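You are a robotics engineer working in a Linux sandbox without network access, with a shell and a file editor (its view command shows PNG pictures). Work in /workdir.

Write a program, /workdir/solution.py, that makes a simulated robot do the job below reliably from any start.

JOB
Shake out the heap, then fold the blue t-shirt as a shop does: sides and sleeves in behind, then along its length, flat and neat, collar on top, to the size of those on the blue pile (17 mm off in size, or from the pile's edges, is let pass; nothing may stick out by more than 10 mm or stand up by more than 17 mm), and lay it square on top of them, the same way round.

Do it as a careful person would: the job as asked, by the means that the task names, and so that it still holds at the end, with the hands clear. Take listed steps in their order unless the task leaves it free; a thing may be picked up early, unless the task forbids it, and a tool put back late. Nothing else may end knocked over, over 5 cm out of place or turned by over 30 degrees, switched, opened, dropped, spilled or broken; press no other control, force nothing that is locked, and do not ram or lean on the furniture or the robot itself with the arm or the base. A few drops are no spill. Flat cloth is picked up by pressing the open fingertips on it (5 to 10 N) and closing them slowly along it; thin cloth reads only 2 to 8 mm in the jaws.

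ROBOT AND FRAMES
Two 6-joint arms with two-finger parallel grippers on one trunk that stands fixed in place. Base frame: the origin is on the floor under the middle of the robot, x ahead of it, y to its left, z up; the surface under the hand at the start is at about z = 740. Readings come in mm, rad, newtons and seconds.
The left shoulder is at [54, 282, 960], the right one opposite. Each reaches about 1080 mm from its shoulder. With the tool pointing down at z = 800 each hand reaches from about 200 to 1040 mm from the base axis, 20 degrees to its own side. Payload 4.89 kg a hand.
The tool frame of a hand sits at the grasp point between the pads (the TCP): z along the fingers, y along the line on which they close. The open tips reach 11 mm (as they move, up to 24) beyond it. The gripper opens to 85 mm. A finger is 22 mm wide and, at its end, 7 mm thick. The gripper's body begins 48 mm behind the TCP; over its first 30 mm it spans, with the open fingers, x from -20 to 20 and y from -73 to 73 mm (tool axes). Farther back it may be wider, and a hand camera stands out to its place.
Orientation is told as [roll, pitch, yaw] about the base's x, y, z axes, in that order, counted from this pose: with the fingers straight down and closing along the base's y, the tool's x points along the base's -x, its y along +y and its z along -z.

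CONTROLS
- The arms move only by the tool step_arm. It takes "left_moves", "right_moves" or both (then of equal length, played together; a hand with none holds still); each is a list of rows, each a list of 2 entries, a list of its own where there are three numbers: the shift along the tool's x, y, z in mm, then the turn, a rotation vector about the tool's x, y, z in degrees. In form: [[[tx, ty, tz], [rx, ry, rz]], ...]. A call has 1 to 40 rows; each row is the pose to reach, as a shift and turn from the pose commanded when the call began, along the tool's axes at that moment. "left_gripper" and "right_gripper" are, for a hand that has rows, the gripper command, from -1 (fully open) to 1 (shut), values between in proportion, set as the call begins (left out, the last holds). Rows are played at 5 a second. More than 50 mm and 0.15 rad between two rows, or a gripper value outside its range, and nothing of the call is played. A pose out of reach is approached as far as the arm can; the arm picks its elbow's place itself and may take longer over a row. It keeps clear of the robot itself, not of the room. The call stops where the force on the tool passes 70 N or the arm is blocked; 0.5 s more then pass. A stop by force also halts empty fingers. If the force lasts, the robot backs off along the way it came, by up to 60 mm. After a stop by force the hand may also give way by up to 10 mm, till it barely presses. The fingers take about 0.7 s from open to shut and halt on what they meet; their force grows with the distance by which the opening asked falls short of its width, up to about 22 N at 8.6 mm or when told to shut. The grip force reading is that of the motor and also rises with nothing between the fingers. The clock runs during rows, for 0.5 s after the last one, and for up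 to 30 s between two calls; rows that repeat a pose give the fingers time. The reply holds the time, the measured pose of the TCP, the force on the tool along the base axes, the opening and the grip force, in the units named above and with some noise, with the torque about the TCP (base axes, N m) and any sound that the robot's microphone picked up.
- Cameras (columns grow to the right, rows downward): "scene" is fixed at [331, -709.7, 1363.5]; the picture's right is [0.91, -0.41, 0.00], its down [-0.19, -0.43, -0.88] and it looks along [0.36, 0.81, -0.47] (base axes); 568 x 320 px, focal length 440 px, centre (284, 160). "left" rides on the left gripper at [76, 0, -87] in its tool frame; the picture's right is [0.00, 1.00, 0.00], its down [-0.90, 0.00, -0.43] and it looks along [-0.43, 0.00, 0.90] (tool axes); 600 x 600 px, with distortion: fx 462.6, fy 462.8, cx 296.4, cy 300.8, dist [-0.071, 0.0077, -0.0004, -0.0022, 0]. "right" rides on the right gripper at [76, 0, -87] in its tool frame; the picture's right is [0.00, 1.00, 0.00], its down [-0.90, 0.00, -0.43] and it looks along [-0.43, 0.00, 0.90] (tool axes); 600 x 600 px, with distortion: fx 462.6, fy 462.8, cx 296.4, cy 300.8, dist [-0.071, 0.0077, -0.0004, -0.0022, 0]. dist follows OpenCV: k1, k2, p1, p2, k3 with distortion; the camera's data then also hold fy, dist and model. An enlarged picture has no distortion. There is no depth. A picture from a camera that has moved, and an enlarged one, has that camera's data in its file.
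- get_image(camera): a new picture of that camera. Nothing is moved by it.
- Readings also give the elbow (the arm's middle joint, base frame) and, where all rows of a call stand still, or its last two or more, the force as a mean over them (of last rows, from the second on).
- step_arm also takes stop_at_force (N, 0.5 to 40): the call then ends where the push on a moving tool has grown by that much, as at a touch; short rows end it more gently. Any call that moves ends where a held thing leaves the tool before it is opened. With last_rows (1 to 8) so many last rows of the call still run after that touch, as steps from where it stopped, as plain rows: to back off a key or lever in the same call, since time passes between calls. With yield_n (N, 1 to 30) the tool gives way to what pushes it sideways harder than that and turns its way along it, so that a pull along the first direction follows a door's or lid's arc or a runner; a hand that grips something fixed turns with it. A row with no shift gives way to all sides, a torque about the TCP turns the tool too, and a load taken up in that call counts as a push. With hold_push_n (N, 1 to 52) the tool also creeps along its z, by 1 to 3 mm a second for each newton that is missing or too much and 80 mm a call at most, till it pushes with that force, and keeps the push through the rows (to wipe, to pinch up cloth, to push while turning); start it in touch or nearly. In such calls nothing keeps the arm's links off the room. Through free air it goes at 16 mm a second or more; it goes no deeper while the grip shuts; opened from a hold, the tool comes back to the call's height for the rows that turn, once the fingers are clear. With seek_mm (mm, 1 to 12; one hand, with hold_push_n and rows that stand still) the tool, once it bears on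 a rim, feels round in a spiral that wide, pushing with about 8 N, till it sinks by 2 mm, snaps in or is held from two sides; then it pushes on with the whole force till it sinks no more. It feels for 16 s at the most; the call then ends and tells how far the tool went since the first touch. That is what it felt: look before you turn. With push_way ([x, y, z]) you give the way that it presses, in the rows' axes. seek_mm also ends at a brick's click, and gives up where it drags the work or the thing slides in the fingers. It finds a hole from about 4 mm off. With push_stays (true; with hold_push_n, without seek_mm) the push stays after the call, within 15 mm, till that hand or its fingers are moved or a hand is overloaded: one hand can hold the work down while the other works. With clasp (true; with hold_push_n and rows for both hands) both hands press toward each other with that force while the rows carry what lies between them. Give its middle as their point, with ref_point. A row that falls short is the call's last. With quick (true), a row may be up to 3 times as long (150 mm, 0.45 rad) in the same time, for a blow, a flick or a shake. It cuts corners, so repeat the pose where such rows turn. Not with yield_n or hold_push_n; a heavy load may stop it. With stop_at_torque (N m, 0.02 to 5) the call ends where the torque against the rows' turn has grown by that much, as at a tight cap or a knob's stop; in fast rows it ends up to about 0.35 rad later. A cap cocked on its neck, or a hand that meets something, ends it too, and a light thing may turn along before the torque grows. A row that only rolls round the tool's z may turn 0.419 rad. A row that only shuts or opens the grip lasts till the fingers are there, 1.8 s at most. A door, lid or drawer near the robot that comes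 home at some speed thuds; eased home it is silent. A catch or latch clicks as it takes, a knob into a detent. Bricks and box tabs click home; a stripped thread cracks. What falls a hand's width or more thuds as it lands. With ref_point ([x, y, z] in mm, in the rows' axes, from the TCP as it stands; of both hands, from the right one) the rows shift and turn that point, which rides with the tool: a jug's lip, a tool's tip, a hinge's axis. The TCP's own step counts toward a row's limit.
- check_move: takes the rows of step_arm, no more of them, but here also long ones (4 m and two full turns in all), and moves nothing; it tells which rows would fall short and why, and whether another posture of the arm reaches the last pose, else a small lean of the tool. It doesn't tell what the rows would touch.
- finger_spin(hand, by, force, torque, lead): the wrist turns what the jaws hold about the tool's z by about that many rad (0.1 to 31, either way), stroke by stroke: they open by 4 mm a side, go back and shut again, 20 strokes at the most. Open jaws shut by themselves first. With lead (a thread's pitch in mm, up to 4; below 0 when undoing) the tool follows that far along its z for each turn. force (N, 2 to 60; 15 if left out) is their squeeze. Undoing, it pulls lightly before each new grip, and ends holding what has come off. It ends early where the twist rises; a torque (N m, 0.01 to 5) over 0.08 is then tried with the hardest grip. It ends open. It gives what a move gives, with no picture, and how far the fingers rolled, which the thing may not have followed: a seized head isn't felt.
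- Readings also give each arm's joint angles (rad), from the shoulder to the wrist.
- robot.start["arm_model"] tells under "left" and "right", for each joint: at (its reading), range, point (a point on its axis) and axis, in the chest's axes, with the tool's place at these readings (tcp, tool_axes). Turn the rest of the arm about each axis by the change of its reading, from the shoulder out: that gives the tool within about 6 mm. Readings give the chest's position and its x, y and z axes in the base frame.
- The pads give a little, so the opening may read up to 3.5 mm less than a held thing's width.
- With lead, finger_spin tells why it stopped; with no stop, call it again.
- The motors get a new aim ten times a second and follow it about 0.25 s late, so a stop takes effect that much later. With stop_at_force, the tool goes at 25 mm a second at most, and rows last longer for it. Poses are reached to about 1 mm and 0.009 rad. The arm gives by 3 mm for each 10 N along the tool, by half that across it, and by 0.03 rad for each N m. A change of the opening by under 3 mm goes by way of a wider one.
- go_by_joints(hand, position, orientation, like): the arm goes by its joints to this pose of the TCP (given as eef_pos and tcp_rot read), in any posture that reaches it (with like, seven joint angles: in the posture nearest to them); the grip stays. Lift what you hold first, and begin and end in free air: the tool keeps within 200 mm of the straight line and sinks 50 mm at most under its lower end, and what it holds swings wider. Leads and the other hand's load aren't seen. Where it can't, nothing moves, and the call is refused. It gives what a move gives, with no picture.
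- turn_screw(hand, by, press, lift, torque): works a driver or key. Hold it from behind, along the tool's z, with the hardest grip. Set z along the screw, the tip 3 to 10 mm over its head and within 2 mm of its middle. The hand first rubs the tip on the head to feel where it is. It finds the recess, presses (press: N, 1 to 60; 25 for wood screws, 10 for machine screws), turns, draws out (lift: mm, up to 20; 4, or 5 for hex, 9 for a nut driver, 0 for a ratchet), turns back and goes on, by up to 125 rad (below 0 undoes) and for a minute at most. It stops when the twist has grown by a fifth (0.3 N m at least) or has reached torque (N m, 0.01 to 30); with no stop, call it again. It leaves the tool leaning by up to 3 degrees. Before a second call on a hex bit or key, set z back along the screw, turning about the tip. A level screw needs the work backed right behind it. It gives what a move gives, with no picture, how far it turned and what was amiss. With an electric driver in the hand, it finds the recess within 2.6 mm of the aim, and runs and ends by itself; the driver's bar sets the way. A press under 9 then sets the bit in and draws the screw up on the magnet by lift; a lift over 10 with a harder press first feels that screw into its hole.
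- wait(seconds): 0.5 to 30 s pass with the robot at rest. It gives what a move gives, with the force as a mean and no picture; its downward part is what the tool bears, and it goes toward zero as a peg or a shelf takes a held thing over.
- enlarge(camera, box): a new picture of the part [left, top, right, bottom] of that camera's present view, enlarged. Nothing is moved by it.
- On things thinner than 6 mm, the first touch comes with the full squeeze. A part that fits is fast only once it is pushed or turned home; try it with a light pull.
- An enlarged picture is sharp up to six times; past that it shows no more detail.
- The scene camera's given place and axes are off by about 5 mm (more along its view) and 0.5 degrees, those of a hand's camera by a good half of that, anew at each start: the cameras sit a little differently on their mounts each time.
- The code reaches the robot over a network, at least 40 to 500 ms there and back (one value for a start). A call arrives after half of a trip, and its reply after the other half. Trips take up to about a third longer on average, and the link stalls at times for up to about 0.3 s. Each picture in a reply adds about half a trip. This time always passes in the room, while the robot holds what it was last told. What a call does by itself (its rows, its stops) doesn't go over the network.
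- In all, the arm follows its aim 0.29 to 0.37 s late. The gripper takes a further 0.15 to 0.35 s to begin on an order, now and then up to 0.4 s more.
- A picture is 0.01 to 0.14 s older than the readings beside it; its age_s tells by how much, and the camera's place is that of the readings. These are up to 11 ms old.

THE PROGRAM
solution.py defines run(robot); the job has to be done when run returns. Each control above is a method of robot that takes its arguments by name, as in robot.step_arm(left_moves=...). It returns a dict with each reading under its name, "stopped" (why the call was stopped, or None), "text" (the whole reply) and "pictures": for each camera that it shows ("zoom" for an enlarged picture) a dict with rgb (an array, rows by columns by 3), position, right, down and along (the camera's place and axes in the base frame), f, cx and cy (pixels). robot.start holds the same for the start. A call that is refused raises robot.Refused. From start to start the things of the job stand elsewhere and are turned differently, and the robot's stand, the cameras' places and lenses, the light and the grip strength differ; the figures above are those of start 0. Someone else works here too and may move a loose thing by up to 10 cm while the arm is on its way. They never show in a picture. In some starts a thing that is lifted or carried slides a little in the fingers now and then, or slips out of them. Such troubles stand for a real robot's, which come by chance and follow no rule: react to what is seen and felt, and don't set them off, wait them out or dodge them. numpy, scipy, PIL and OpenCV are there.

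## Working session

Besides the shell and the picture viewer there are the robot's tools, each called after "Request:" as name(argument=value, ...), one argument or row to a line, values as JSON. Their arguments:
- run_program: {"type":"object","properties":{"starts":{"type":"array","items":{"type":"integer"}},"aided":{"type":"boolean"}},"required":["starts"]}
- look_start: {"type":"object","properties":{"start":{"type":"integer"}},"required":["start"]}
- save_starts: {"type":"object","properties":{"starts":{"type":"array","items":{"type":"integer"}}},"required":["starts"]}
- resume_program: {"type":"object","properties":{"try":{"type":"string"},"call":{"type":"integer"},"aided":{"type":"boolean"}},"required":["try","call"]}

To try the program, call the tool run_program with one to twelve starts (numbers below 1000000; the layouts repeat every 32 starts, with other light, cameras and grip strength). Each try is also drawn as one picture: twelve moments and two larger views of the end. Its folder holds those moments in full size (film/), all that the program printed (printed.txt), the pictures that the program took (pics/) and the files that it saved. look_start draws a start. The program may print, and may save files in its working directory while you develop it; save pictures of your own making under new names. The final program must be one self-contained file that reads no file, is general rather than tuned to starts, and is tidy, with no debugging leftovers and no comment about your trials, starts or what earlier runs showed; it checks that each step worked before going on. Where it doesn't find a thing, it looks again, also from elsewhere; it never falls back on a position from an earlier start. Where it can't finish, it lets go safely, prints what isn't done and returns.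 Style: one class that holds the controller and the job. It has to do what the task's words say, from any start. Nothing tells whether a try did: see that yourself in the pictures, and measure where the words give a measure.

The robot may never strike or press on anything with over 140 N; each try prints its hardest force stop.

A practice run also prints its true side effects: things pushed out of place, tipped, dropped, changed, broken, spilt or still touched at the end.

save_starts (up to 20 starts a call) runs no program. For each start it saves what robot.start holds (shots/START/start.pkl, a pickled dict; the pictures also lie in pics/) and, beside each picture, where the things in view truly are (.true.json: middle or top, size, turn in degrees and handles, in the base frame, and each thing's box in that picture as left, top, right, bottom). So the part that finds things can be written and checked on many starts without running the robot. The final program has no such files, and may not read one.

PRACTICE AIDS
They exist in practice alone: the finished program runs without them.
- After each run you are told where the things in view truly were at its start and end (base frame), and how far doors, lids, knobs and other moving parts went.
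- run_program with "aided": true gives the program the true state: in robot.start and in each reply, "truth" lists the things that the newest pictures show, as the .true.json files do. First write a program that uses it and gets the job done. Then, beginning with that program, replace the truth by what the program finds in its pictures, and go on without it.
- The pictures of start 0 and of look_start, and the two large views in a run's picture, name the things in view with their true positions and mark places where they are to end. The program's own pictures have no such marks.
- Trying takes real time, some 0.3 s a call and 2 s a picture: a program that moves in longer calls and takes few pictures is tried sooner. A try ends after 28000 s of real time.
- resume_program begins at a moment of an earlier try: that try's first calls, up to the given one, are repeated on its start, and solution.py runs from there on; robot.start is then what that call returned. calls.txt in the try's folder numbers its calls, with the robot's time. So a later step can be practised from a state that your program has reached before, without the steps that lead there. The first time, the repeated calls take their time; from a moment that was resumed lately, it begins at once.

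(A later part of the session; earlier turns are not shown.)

View /workdir/view/m.png

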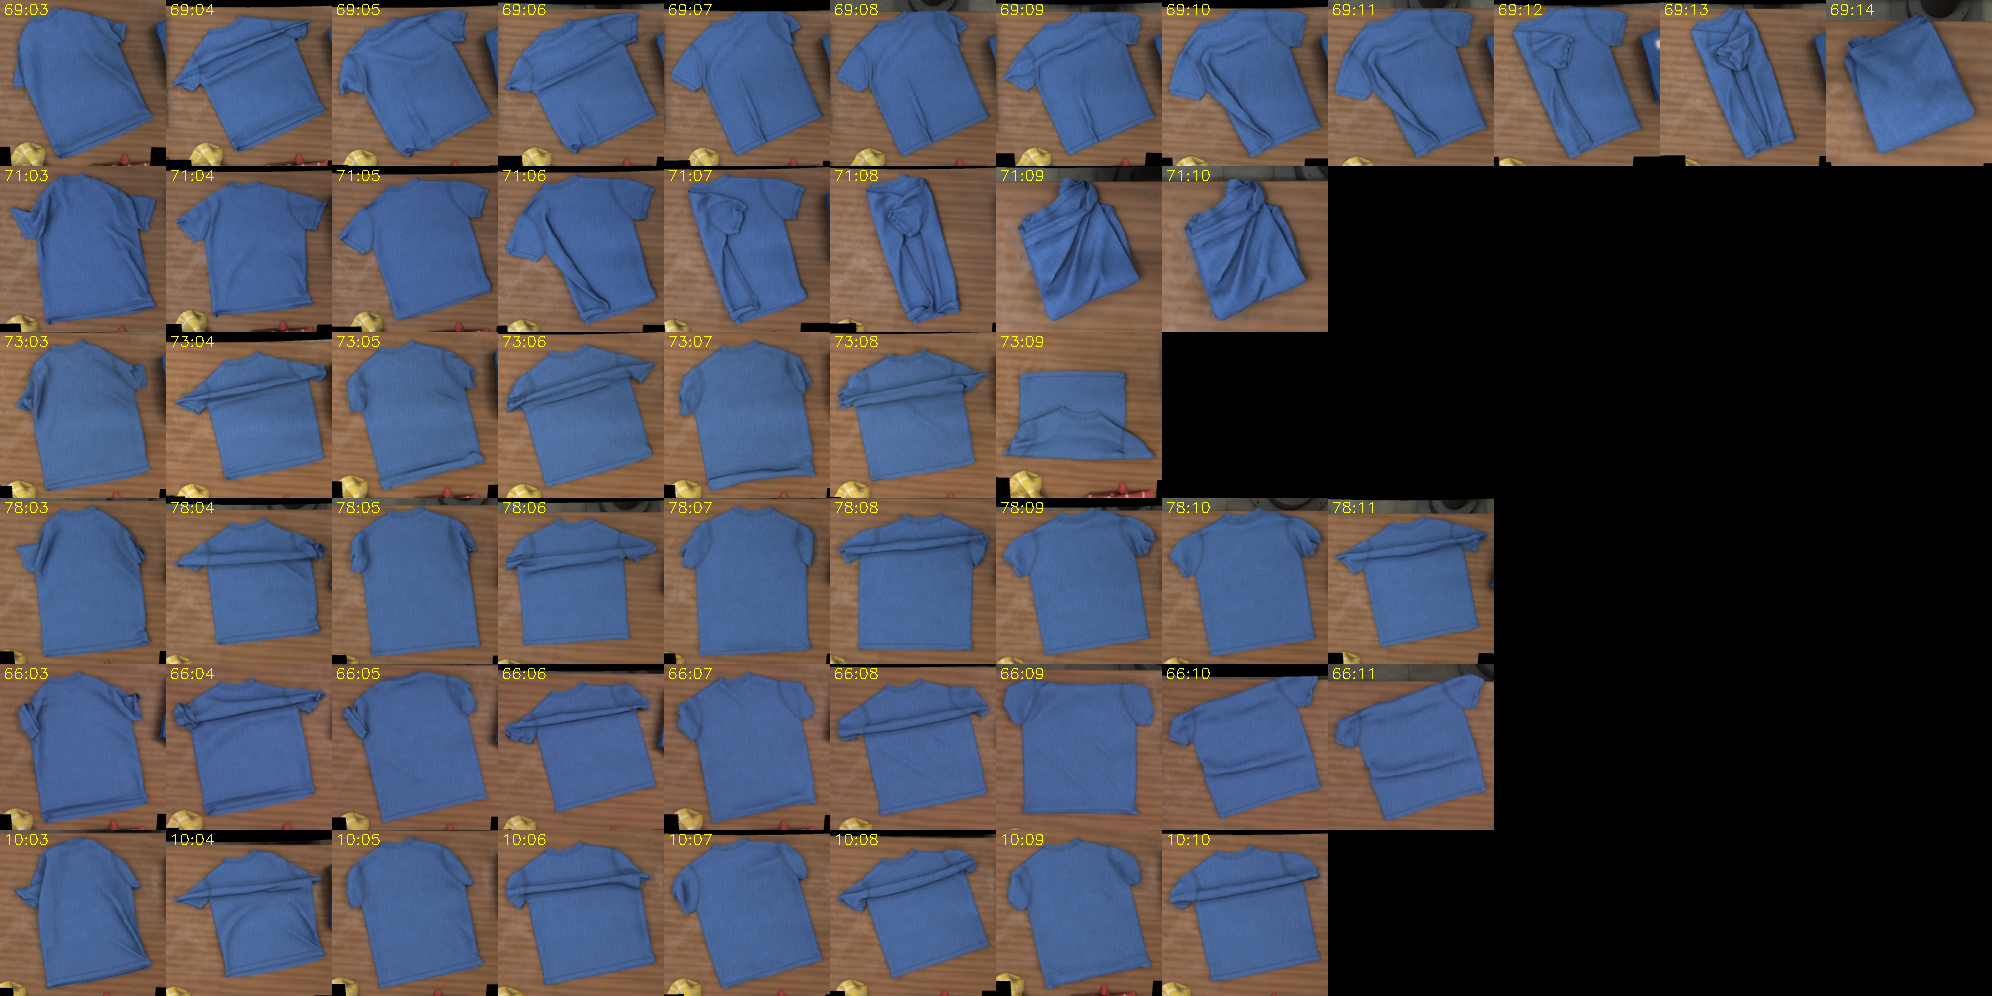

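View /workdir/view/n.png

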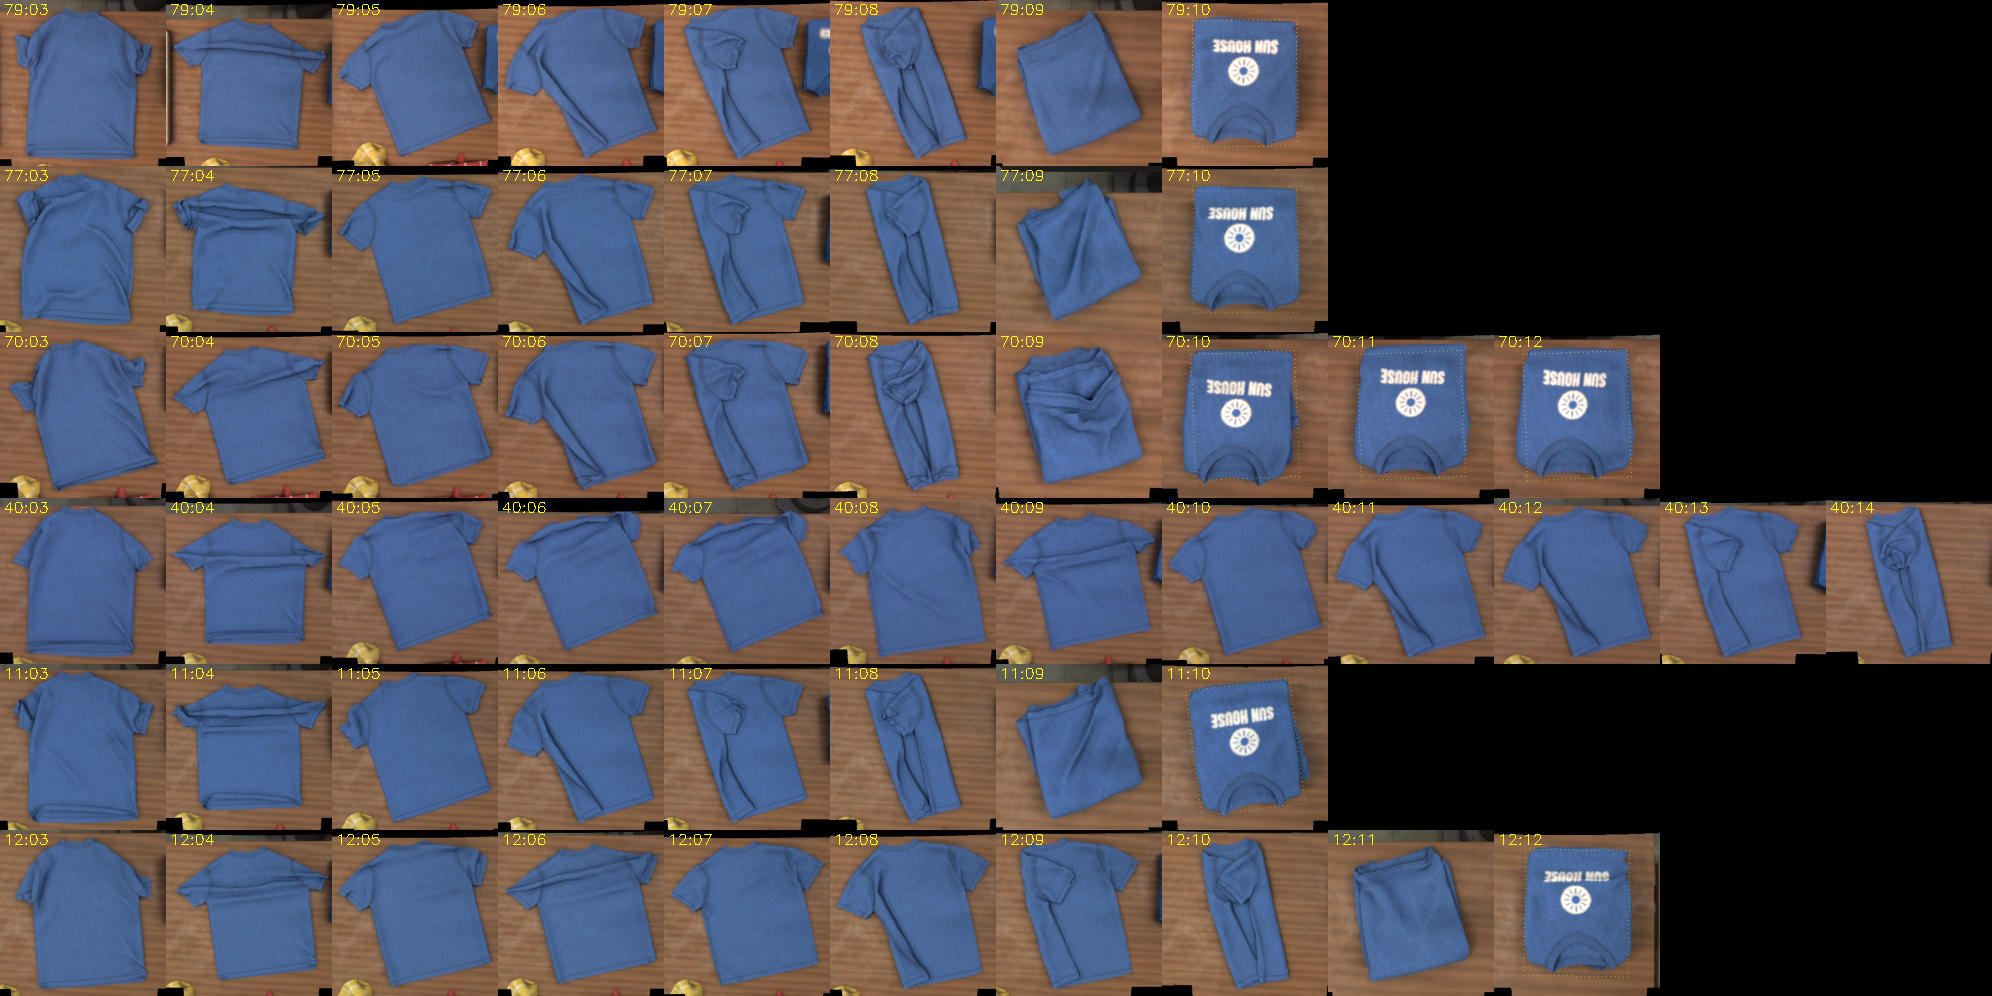

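```bash
cd /workdir; wc -l dev/main.py; sed -n 1,420p dev/main.py
```

```text
1110 dev/main.py
"""Shake out a t-shirt, fold it as a shop does and lay it on the pile.

Lengths are in mm, angles in rad. A hand's pose is [x, y, z, yaw, lean x, lean y]: the place of
the fingertips, the turn about the vertical, and the way and angle by which the tips point off it.
A frame is (origin, axis) on the table; the shirt's runs from the middle of the hem to the neck.
"""
import cv2
import numpy as np
from scipy.spatial import cKDTree
from scipy.spatial.transform import Rotation

HANDS = ("left", "right")
SIDE = {"left": 1.0, "right": -1.0}
OTHER = {"left": "right", "right": "left"}
DOWN = np.diag([-1.0, 1.0, -1.0])
TIP = 24.0
TABLE = 740.0
MAP_ORIGIN, MAP_SHAPE = np.array([100.0, -1100.0]), (1000, 1900)

LENGTH, HALF_BODY = 425.0, 161.0
BODY = [(0, 0), (0, HALF_BODY), (235, HALF_BODY)]
SLEEVE = [(250, HALF_BODY), (238, 182), (316, 239), (368, 180), (381, HALF_BODY)]
YOKE = [(394, 130), (LENGTH, 56), (415, 28), (413, 0)]
CUFF = (305.0, 224.0)
PILE_LENGTH, PILE_WIDTH, PILE_HEIGHT = 222.0, 182.0, 41.0
LOGO_TO_MIDDLE = 22.0

# A packet that hangs from its fold grows longer, and wider at the hem, so it is folded a little smaller.
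PACKET_LENGTH = 220.0
FOLD_LINE, STRIP_WIDTH = np.array([84.0, 95.0]), np.array([166.0, 181.0])
STATIONS = (0.0, 380.0)


def vec(*values):
    return np.array(values, float)


def unit(v):
    return np.asarray(v, float) / max(np.linalg.norm(v), 1e-9)


def heading(angle):
    return vec(np.cos(angle), np.sin(angle))


def bearing(v):
    return float(np.arctan2(v[1], v[0]))


def wrap(angle):
    return (angle + np.pi) % (2 * np.pi) - np.pi


def normal(v):
    return vec(-v[1], v[0])


def to_table(frame, points):
    return frame[0] + np.asarray(points, float) @ np.array([frame[1], normal(frame[1])])


def to_frame(frame, points):
    return (points - frame[0]) @ np.array([frame[1], normal(frame[1])]).T


def mirrored(half):
    return np.vstack([np.array(half, float), np.array(half, float)[::-1] * (1, -1)])


def dotted(corners, gap=8.0):
    corners = np.array(corners, float)
    return np.vstack([np.linspace(a, b, int(np.linalg.norm(b - a) / gap) + 1, endpoint=False)
                      for a, b in zip(corners, corners[1:])] + [corners[-1:]])


def disc(radius):
    return cv2.getStructuringElement(cv2.MORPH_ELLIPSE, (2 * radius + 1, 2 * radius + 1))


def cells(points):
    return np.round(np.asarray(points) - MAP_ORIGIN).astype(np.int32)


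def sample(grid, points):
    index = np.clip(cells(points), 0, np.array(MAP_SHAPE) - 1)
    return grid[index[..., 0], index[..., 1]]


def region(points):
    return cv2.fillPoly(np.zeros(MAP_SHAPE, np.uint8), [np.ascontiguousarray(cells(points)[:, ::-1])], 1) > 0


def outlines(mask, least):
    mask = cv2.morphologyEx(mask.astype(np.uint8), cv2.MORPH_OPEN, disc(1))
    found = sorted(cv2.findContours(mask, cv2.RETR_EXTERNAL, cv2.CHAIN_APPROX_NONE)[0], key=cv2.contourArea)
    return [c[:, 0, ::-1] + MAP_ORIGIN for c in found[::-1] if cv2.contourArea(c) > least]


def pose(xy, height, yaw=0.0, lean=(0.0, 0.0)):
    return vec(xy[0], xy[1], TABLE + height, yaw, lean[0], lean[1])


def shifted(q, xy=(0.0, 0.0), height=0.0):
    return q + vec(xy[0], xy[1], height, 0, 0, 0)


def splay(span):
    """By how much two hands that far apart lean away from each other."""
    return float(np.interp(span, (140, 190), (0.15, 0)))


def axes(q):
    return cv2.Rodrigues(vec(q[5], -q[4], 0))[0] @ cv2.Rodrigues(vec(0, 0, q[3]))[0] @ DOWN


def tcp(q):
    return q[:3] - TIP * axes(q)[:, 2]


class ShirtFolder:
    def __init__(self, robot):
        self.robot = robot
        self.state = robot.start
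        self.base = {h: vec(*robot.start["chest position"]) + robot.start["arm_model"][h]["point"][0]
                     if "arm_model" in robot.start else vec(60, 420 * SIDE[h], 960) for h in HANDS}
        self.aim = {h: self.measured(h) for h in HANDS}
        self.random = np.random.default_rng(0)
        self.wood = self.pile = self.room = None
        self.known, self.blocked = np.zeros(MAP_SHAPE, bool), np.zeros(MAP_SHAPE, bool)
        self.seen_at = self.laid_in = None
        self.leeway = 0.0

    # ---------------------------------------------------------------- arms

    def measured(self, hand):
        frame = Rotation.from_euler("xyz", self.state[hand + "_tcp_rot"]).as_matrix() @ DOWN
        z = frame[:, 2]
        lean = unit(z[:2]) * np.arccos(np.clip(-z[2], -1, 1))
        upright = Rotation.from_rotvec([-lean[1], lean[0], 0]).as_matrix() @ frame
        joints = self.state[hand + "_joint angles"]
        about = SIDE[hand] * (joints[6] - joints[0])
        yaw = about + wrap(bearing(-upright[:2, 0]) - about)
        return vec(*(vec(*self.state[hand + "_eef_pos"]) + TIP * z), yaw, *lean)

    def azimuth(self, hand, xy):
        """Direction of the arm's plane when its wrist is over that point."""
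        d = vec(*xy[:2]) - self.base[hand][:2]
        return bearing(d) + SIDE[hand] * np.arcsin(min(1.0, 134 / np.linalg.norm(d)))

    def wrist(self, hand, q):
        """The two wrist joints in this pose, and the arm's outward and inward directions."""
        z = axes(q)[:, 2]
        outer = q[:3] - (242 + TIP) * z
        out = heading(self.azimuth(hand, outer))
        x, y = normal(out)
        inner = outer - 100 * unit(vec(-z[2] * y, z[2] * x, z[0] * y - z[1] * x))
        return outer, inner, vec(*out, 0), -SIDE[hand] * vec(x, y, 0)

    def stretch(self, hand, q):
        """Distance from shoulder to wrist in this pose; the arm is straight at 817."""
        _, inner, out, _ = self.wrist(hand, q)
        return float(np.hypot((inner - self.base[hand]) @ out, inner[2] - self.base[hand][2]))

    def upper_arm(self, hand, q):
        """Points along the shoulder and the upper arm in this pose."""
        _, inner, out, inward = self.wrist(hand, q)
        base, far = self.base[hand], self.stretch(hand, q)
        rise = np.arctan2(inner[2] - base[2], (inner - base) @ out) + np.arccos(min(1.0, (far ** 2 + 26961) / (850 * far)))
        shoulder = base + 150 * inward
        return np.vstack([base, np.linspace(shoulder, shoulder + 425 * (np.cos(rise) * out + vec(0, 0, np.sin(rise))), 10)])

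    def reachable(self, hand, q, other=None, way=None, spare=18.0):
        """The pose, leaned (along way, if given) till it is within reach and clear of the robot itself."""
        q, base = q.copy(), self.base[hand][:2]
        arm = self.upper_arm(OTHER[hand], self.parked(OTHER[hand]) if other is None else other)
        for _ in range(60):
            outer, inner, _, inward = self.wrist(hand, q)
            body = np.vstack([np.linspace(q[:3], outer, 7)[2:], inner, inner - 127 * inward, q[:3] + axes(q) @ vec(55, 0, -114)])
            gaps = (body[:, None] - arm).reshape(-1, 3)
            gap = gaps[np.linalg.norm(gaps, axis=1).argmin()]
            cramped = np.linalg.norm(outer[:2] - base) < np.interp(q[2] - TABLE, (40, 120), (284, 250)) + spare
            push = unit(q[:2] - base) * (float(self.stretch(hand, q) > 803 - spare) - cramped)
            push = push - unit(gap[:2]) * (np.linalg.norm(gap) < 175 + spare / 2)
            if not push.any() or np.linalg.norm(q[4:]) > 1.15:
                break
            q[4:] += 0.02 * (unit(push) if way is None else way * np.sign(way @ push))
        return q

    def eased(self, poses, spare=18.0):
        alone = {h: self.reachable(h, q, spare=spare) for h, q in poses.items()}
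        return {h: self.reachable(h, q, alone.get(OTHER[h], self.aim[OTHER[h]]), spare=spare) for h, q in alone.items()}

    def play(self, paths, grip=None, **options):
        """Plays rows of poses; False where the arms did not get through."""
        for first in range(0, len(next(iter(paths.values()))), 40):
            call = dict(options)
            for hand, path in paths.items():
                origin, frame = tcp(self.aim[hand]), axes(self.aim[hand])
                call[hand + "_moves"] = [[(frame.T @ (tcp(q) - origin)).tolist(),
                                          Rotation.from_matrix(frame.T @ axes(q)).as_rotvec(degrees=True).tolist()]
                                         for q in path[first:first + 40]]
                if grip is not None:
                    call[hand + "_gripper"] = float(np.clip(1 - grip / 42.5, -1, 1))
            self.state = self.robot.step_arm(**call)
            goal = {h: path[first:first + 40][-1].copy() for h, path in paths.items()}
            pressing = "hold_push_n" in options
            short = not pressing and any(np.linalg.norm(goal[h][:3] - self.measured(h)[:3]) > 15 for h in paths)
            short = short or bool(self.state["stopped"])
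            for hand in paths:
                self.aim[hand] = self.measured(hand) if short or pressing or "measured one" in self.state["text"] else goal[hand]
            self.heard(short)  #DBG
            if short:
                return False
        return True

    def between(self, ways, step):
        """Rows from the present aims through the waypoints, for all hands in step."""
        paths = {h: [self.aim[h]] for h in ways}
        for i, pace in enumerate(np.broadcast_to(step, len(next(iter(ways.values()))))):
            legs = {h: (paths[h][-1], ways[h][i]) for h in ways}
            rows = max(max(np.linalg.norm(tcp(b) - tcp(a)) / pace, (abs(b[3] - a[3]) + np.linalg.norm(b[4:] - a[4:])) / 0.14)
                       for a, b in legs.values())
            for hand, (a, b) in legs.items():
                paths[hand] += list(np.linspace(a, b, max(1, int(np.ceil(rows - 1e-6))) + 1)[1:])
        return {h: path[1:] for h, path in paths.items()}

    def move(self, stages, step=46.0, grip=None, rest=0, **options):
        """stages: one {hand: pose} after the other. Where an arm falls short, it goes on with more lean."""
        hands = list(stages[0])
        paths = self.between({h: [stage[h] for stage in stages] for h in hands}, step)
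        rows = [dict(zip(hands, row)) for row in zip(*paths.values())]
        for spare in (0, 40):
            eased = [self.eased(row, spare) for row in rows]
            paths = self.between({h: [row[h] for row in eased] for h in hands}, 48.0)
            if self.play({h: path + path[-1:] * rest for h, path in paths.items()}, grip, **options):
                return True
            if self.state["stopped"]:
                break
            rows = rows[np.argmin([sum(np.linalg.norm(row[h][:3] - self.aim[h][:3]) for h in hands) for row in rows]):]
        return False

    def stay(self, hands, rows, grip=None, **options):
        return self.play({h: [self.aim[h]] * rows for h in hands}, grip, **options)

    def offset(self, hands, xy=(0.0, 0.0), height=0.0):
        return {h: shifted(self.aim[h], xy, height) for h in hands}

    def holding(self, hands=HANDS):
        return [h for h in hands if 0.8 < self.state[h + "_grip_width"] < 25]

    def parked(self, hand, aside=False):
        return pose((380, 820 * SIDE[hand]) if aside else (430, 500 * SIDE[hand]), 400)

    def grasp_pose(self, hand, xy, closing, prefer, partner=None, slack=0.0, height=0.0, lean=(0.0, 0.0)):
        """Fingertips on that point, closing about along that line, with fingers and camera clear of other things."""
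        other = None if partner is None else self.reachable(OTHER[hand], pose(partner, 0))
        options = []
        for off in np.linspace(-slack, slack, 1 + 2 * int(np.ceil(slack / 0.3))):
            line = heading(bearing(closing) + off)
            room = sample(self.room, to_table((xy, line), mirrored([(-25, 11), (25, 11)]))).min() if height < PILE_HEIGHT else np.inf
            for yaw in bearing(line) + np.pi * np.arange(-2.5, 3):
                if abs(yaw - self.azimuth(hand, xy)) > 2.75 or room < -3:
                    continue
                q = self.reachable(hand, pose(xy, height, yaw, lean), other, normal(line), 8.0)
                tilt = np.linalg.norm(q[4:])
                q[2] += 11 * np.sin(tilt)
                camera = q[:3] + axes(q) @ vec(100, 0, -99)
                if tilt < 0.85 and camera[2] - TABLE > (18 if sample(self.room, camera[:2]) > 20 else 52):
                    options.append((abs(yaw - prefer) + abs(off) + 2 * tilt + max(0, 12 - room) / 15, q))
        return min(options, key=lambda option: option[0])[1] if options else None

    def grasp_poses(self, points, closings, slack, height=0.0):
        """For the left and the right hand, in that order, cameras outward; None if one of them has no pose."""
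        across = unit(points[0] - points[1])
        lean = splay(np.linalg.norm(points[0] - points[1])) * across
        poses = {h: self.grasp_pose(h, p, closing, bearing(across) - (1 + SIDE[h]) * np.pi / 2, partner, slack, height, -SIDE[h] * lean)
                 for h, p, closing, partner in zip(HANDS, points, closings, points[::-1])}
        return None if any(q is None for q in poses.values()) else poses

    def nearest_hand(self, *points):
        return min(HANDS, key=lambda h: max(np.linalg.norm(p - self.base[h][:2]) for p in points))

    # ---------------------------------------------------------------- eyes

    @staticmethod
    def project(pic, points):
        d = points - np.float32(pic["position"])
        depth = np.maximum(d @ np.float32(pic["along"]), 1e-3)
        x, y = d @ np.float32(pic["right"]) / depth, d @ np.float32(pic["down"]) / depth
        k1, k2, p1, p2, _ = map(float, pic.get("dist", np.zeros(5)))
        r2 = np.minimum(x * x + y * y, 1.5)
        gain = 1 + k1 * r2 + k2 * r2 * r2
        u = x * gain + 2 * p1 * x * y + p2 * (r2 + 2 * x * x)
        v = y * gain + p1 * (r2 + 2 * y * y) + 2 * p2 * x * y
        return np.float32(pic["cx"] + pic["f"] * u), np.float32(pic["cy"] + pic.get("fy", pic["f"]) * v)

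    def top_view(self, pic, height, fingers_open=True):
        """The picture on the plane at that height, a millimetre a cell; black where it shows nothing."""
        x, y = np.indices(MAP_SHAPE, np.float32) + np.float32(MAP_ORIGIN)[:, None, None]
        u, v = self.project(pic, np.stack([x, y, np.full_like(x, TABLE + height)], -1))
        clear = np.ones(pic["rgb"].shape[:2], np.uint8)
        finger = np.array([(0, 460), (84, 366), (150, 366), (162, 440), (125, 600), (0, 600)])
        cv2.fillPoly(clear, [finger, finger * (-1, 1) + (596, 0)], 0)
        clear[350:] *= fingers_open
        clear[[0, -1]] = clear[:, [0, -1]] = 0
        return cv2.remap(np.maximum(pic["rgb"], 1), u, v, cv2.INTER_LINEAR) * cv2.remap(clear, u, v, cv2.INTER_NEAREST)[..., None]

    @staticmethod
    def is_blue(view):
        r, g, b = np.moveaxis(view.astype(np.float32), -1, 0)
        return (b > 1.15 * r + 3) & (b > 1.04 * g)

    @staticmethod
    def tint(view):
        r, g, b = np.moveaxis(np.log(cv2.blur(view, (3, 3)).astype(np.float32) + 4), -1, 0)
        return np.stack([r - g, g - b], -1)

    def is_wood(self, view):
        redder, yellower = np.moveaxis(self.tint(view) - self.wood, -1, 0)
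        return (np.abs(redder + yellower) < 0.42) & (np.abs(redder - yellower) < 0.17) & (view[..., 0] > 0)

    def is_print(self, view, inside):
        """The white of the print, within a stretch of blue cloth."""
        red = view[..., 0].astype(np.float32)
        inside = cv2.erode(inside.astype(np.uint8), disc(5)) > 0
        return inside & (red > 1.45 * np.median(red[inside]) + 35) if inside.any() else inside

    def view_pose(self, hand, xy, distance):
        """Camera over the point; from aslant where the arm does not reach so far."""
        ray, lean = vec(-0.23, 0, 0.973), vec(-0.23, 0)
        for _ in range(60):
            q = pose(xy, 0, 0, lean)
            q[:3] -= axes(q) @ (distance * ray + vec(76, 0, -87 - TIP))
            if self.stretch(hand, q) < 785:
                break
            lean = lean + 0.02 * unit(vec(*xy) - self.base[hand][:2])
        return q

    def picture(self, hand):
        return self.robot.get_image(camera=hand)["pictures"][hand]

    def look(self, xy, distance, hand=None):
        hand = hand or self.nearest_hand(vec(*xy) - (0, 150))
        goal = {h: self.view_pose(h, xy, distance) if h == hand else self.parked(h) for h in HANDS}
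        if not self.move([goal], grip=85, rest=1):
            self.move([self.offset(HANDS, height=40), {h: self.parked(h) for h in HANDS}, goal], grip=85, rest=1)
        return self.picture(hand)

    def pile_in(self, view):
        """Frames (middle, toward the collar) of the folded, printed shirts in a top view."""
        found = []
        for outline in outlines(self.is_blue(view), 20000):
            white = cv2.morphologyEx(self.is_print(view, region(outline)).astype(np.uint8), cv2.MORPH_CLOSE, disc(1))
            points = np.argwhere(white) + MAP_ORIGIN
            if len(points) < 3000:
                continue
            cover = cv2.filter2D(white.astype(np.float32), -1, disc(27).astype(np.float32))
            logo = vec(*np.unravel_index(cover.argmax(), MAP_SHAPE)) + MAP_ORIGIN
            for _ in range(3):
                logo = points[np.linalg.norm(points - logo, axis=1) < 30].mean(0)
            reach = np.linalg.norm(points - logo, axis=1)
            words = points[(reach > 31) & (reach < 95)]
            if len(words) < 1500:
                continue
            across = np.linalg.eigh(np.cov(words.T))[1][:, 0]
            axis = across * np.sign(across @ (logo - words.mean(0)))
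            frame = (logo + LOGO_TO_MIDDLE * axis, axis)
            rim = dotted(mirrored([(-135, 0), (-135, 115), (135, 115), (135, 0)]))
            if sample(self.is_blue(view), to_table(frame, rim)).mean() < 0.45:
                found.append(frame)
        return found

    def pile_cover(self, pic, height, margin):
        """What the pile hides of the plane at that height."""
        corners = to_table(self.pile, mirrored([(-112 - margin, 93 + margin), (122 + margin, 93 + margin)]))
        eye = vec(*pic["position"])
        cast = eye[:2] + (corners - eye[:2]) * (eye[2] - TABLE - height) / (eye[2] - TABLE - PILE_HEIGHT)
        return region(cv2.convexHull(np.float32(np.vstack([corners, cast])))[:, 0])

    def chart(self, pic, view, height):
        """Enters what the view shows in the map of the free table; gives the outlines of loose blue cloth."""
        cloth = outlines(self.is_blue(view) & ~self.pile_cover(pic, height, 6), 4000)
        light = cv2.GaussianBlur(np.log(view.astype(np.float32) + 8), (0, 0), 2)
        edges = np.hypot(cv2.Sobel(light, -1, 1, 0), cv2.Sobel(light, -1, 0, 1)).max(-1) > 0.22
        parts = cv2.connectedComponents(np.uint8(edges | ~self.is_wood(view)))[1]
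        seen = cv2.erode(np.uint8(view[..., 0] > 0), disc(8)) > 0
        self.known |= seen
        for outline in cloth:
            seen &= cv2.dilate(np.uint8(region(outline)), disc(22)) == 0
        self.blocked[seen] = ((parts > 0) & (np.bincount(parts.ravel())[parts] > 500))[seen]
        free = self.known & ~self.blocked & ~region(to_table(self.pile, mirrored([(-112, 95), (122, 95)])))
        parts = cv2.connectedComponents(cv2.morphologyEx(np.uint8(free), cv2.MORPH_OPEN, disc(12)))[1]
        free = np.uint8(parts == np.bincount(parts[parts > 0], minlength=2).argmax())
        self.room = cv2.distanceTransform(free, cv2.DIST_L2, 5) - cv2.distanceTransform(1 - free, cv2.DIST_L2, 5)
        return cloth

    def on_table(self, cloth):
        return next((outline for outline in cloth if sample(self.room, outline).max() > -60), None)

    def survey(self, spots):
        """Finds the pile, the shirt and the free part of the table."""
        self.move([{h: self.view_pose(h, xy, 720) for h, xy in zip(HANDS, spots)}], grip=85, rest=1)
        pics = [self.picture(h) for h in HANDS]
        piles = [(np.linalg.norm(frame[0] - pic["position"][:2]), frame)
                 for pic in pics for frame in self.pile_in(self.top_view(pic, PILE_HEIGHT - 3))]
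        if not piles:
            return False
        self.pile = min(piles, key=lambda pile: pile[0])[1]
        views = [self.top_view(pic, 4) for pic in pics]
        around = to_table(self.pile, dotted(mirrored([(-140, 0), (-140, 135), (160, 135), (160, 0)]), 3))
        self.wood = np.median(np.vstack([sample(self.tint(view), around)[sample(view[..., 0], around) > 0] for view in views]), 0)
        self.blocked[:] = self.known[:] = False
        cloth = [outline for pic, view in zip(pics, views) for outline in self.chart(pic, view, 4)]
        shirt = self.on_table(sorted(cloth, key=len, reverse=True))
        self.seen_at = None if shirt is None else shirt.mean(0)
        self.show_survey(views, self.room > 0)  #DBG
        return True

    def find_shirt(self, distance=650, height=4):
        """Top view and outline of the whole shirt."""
```

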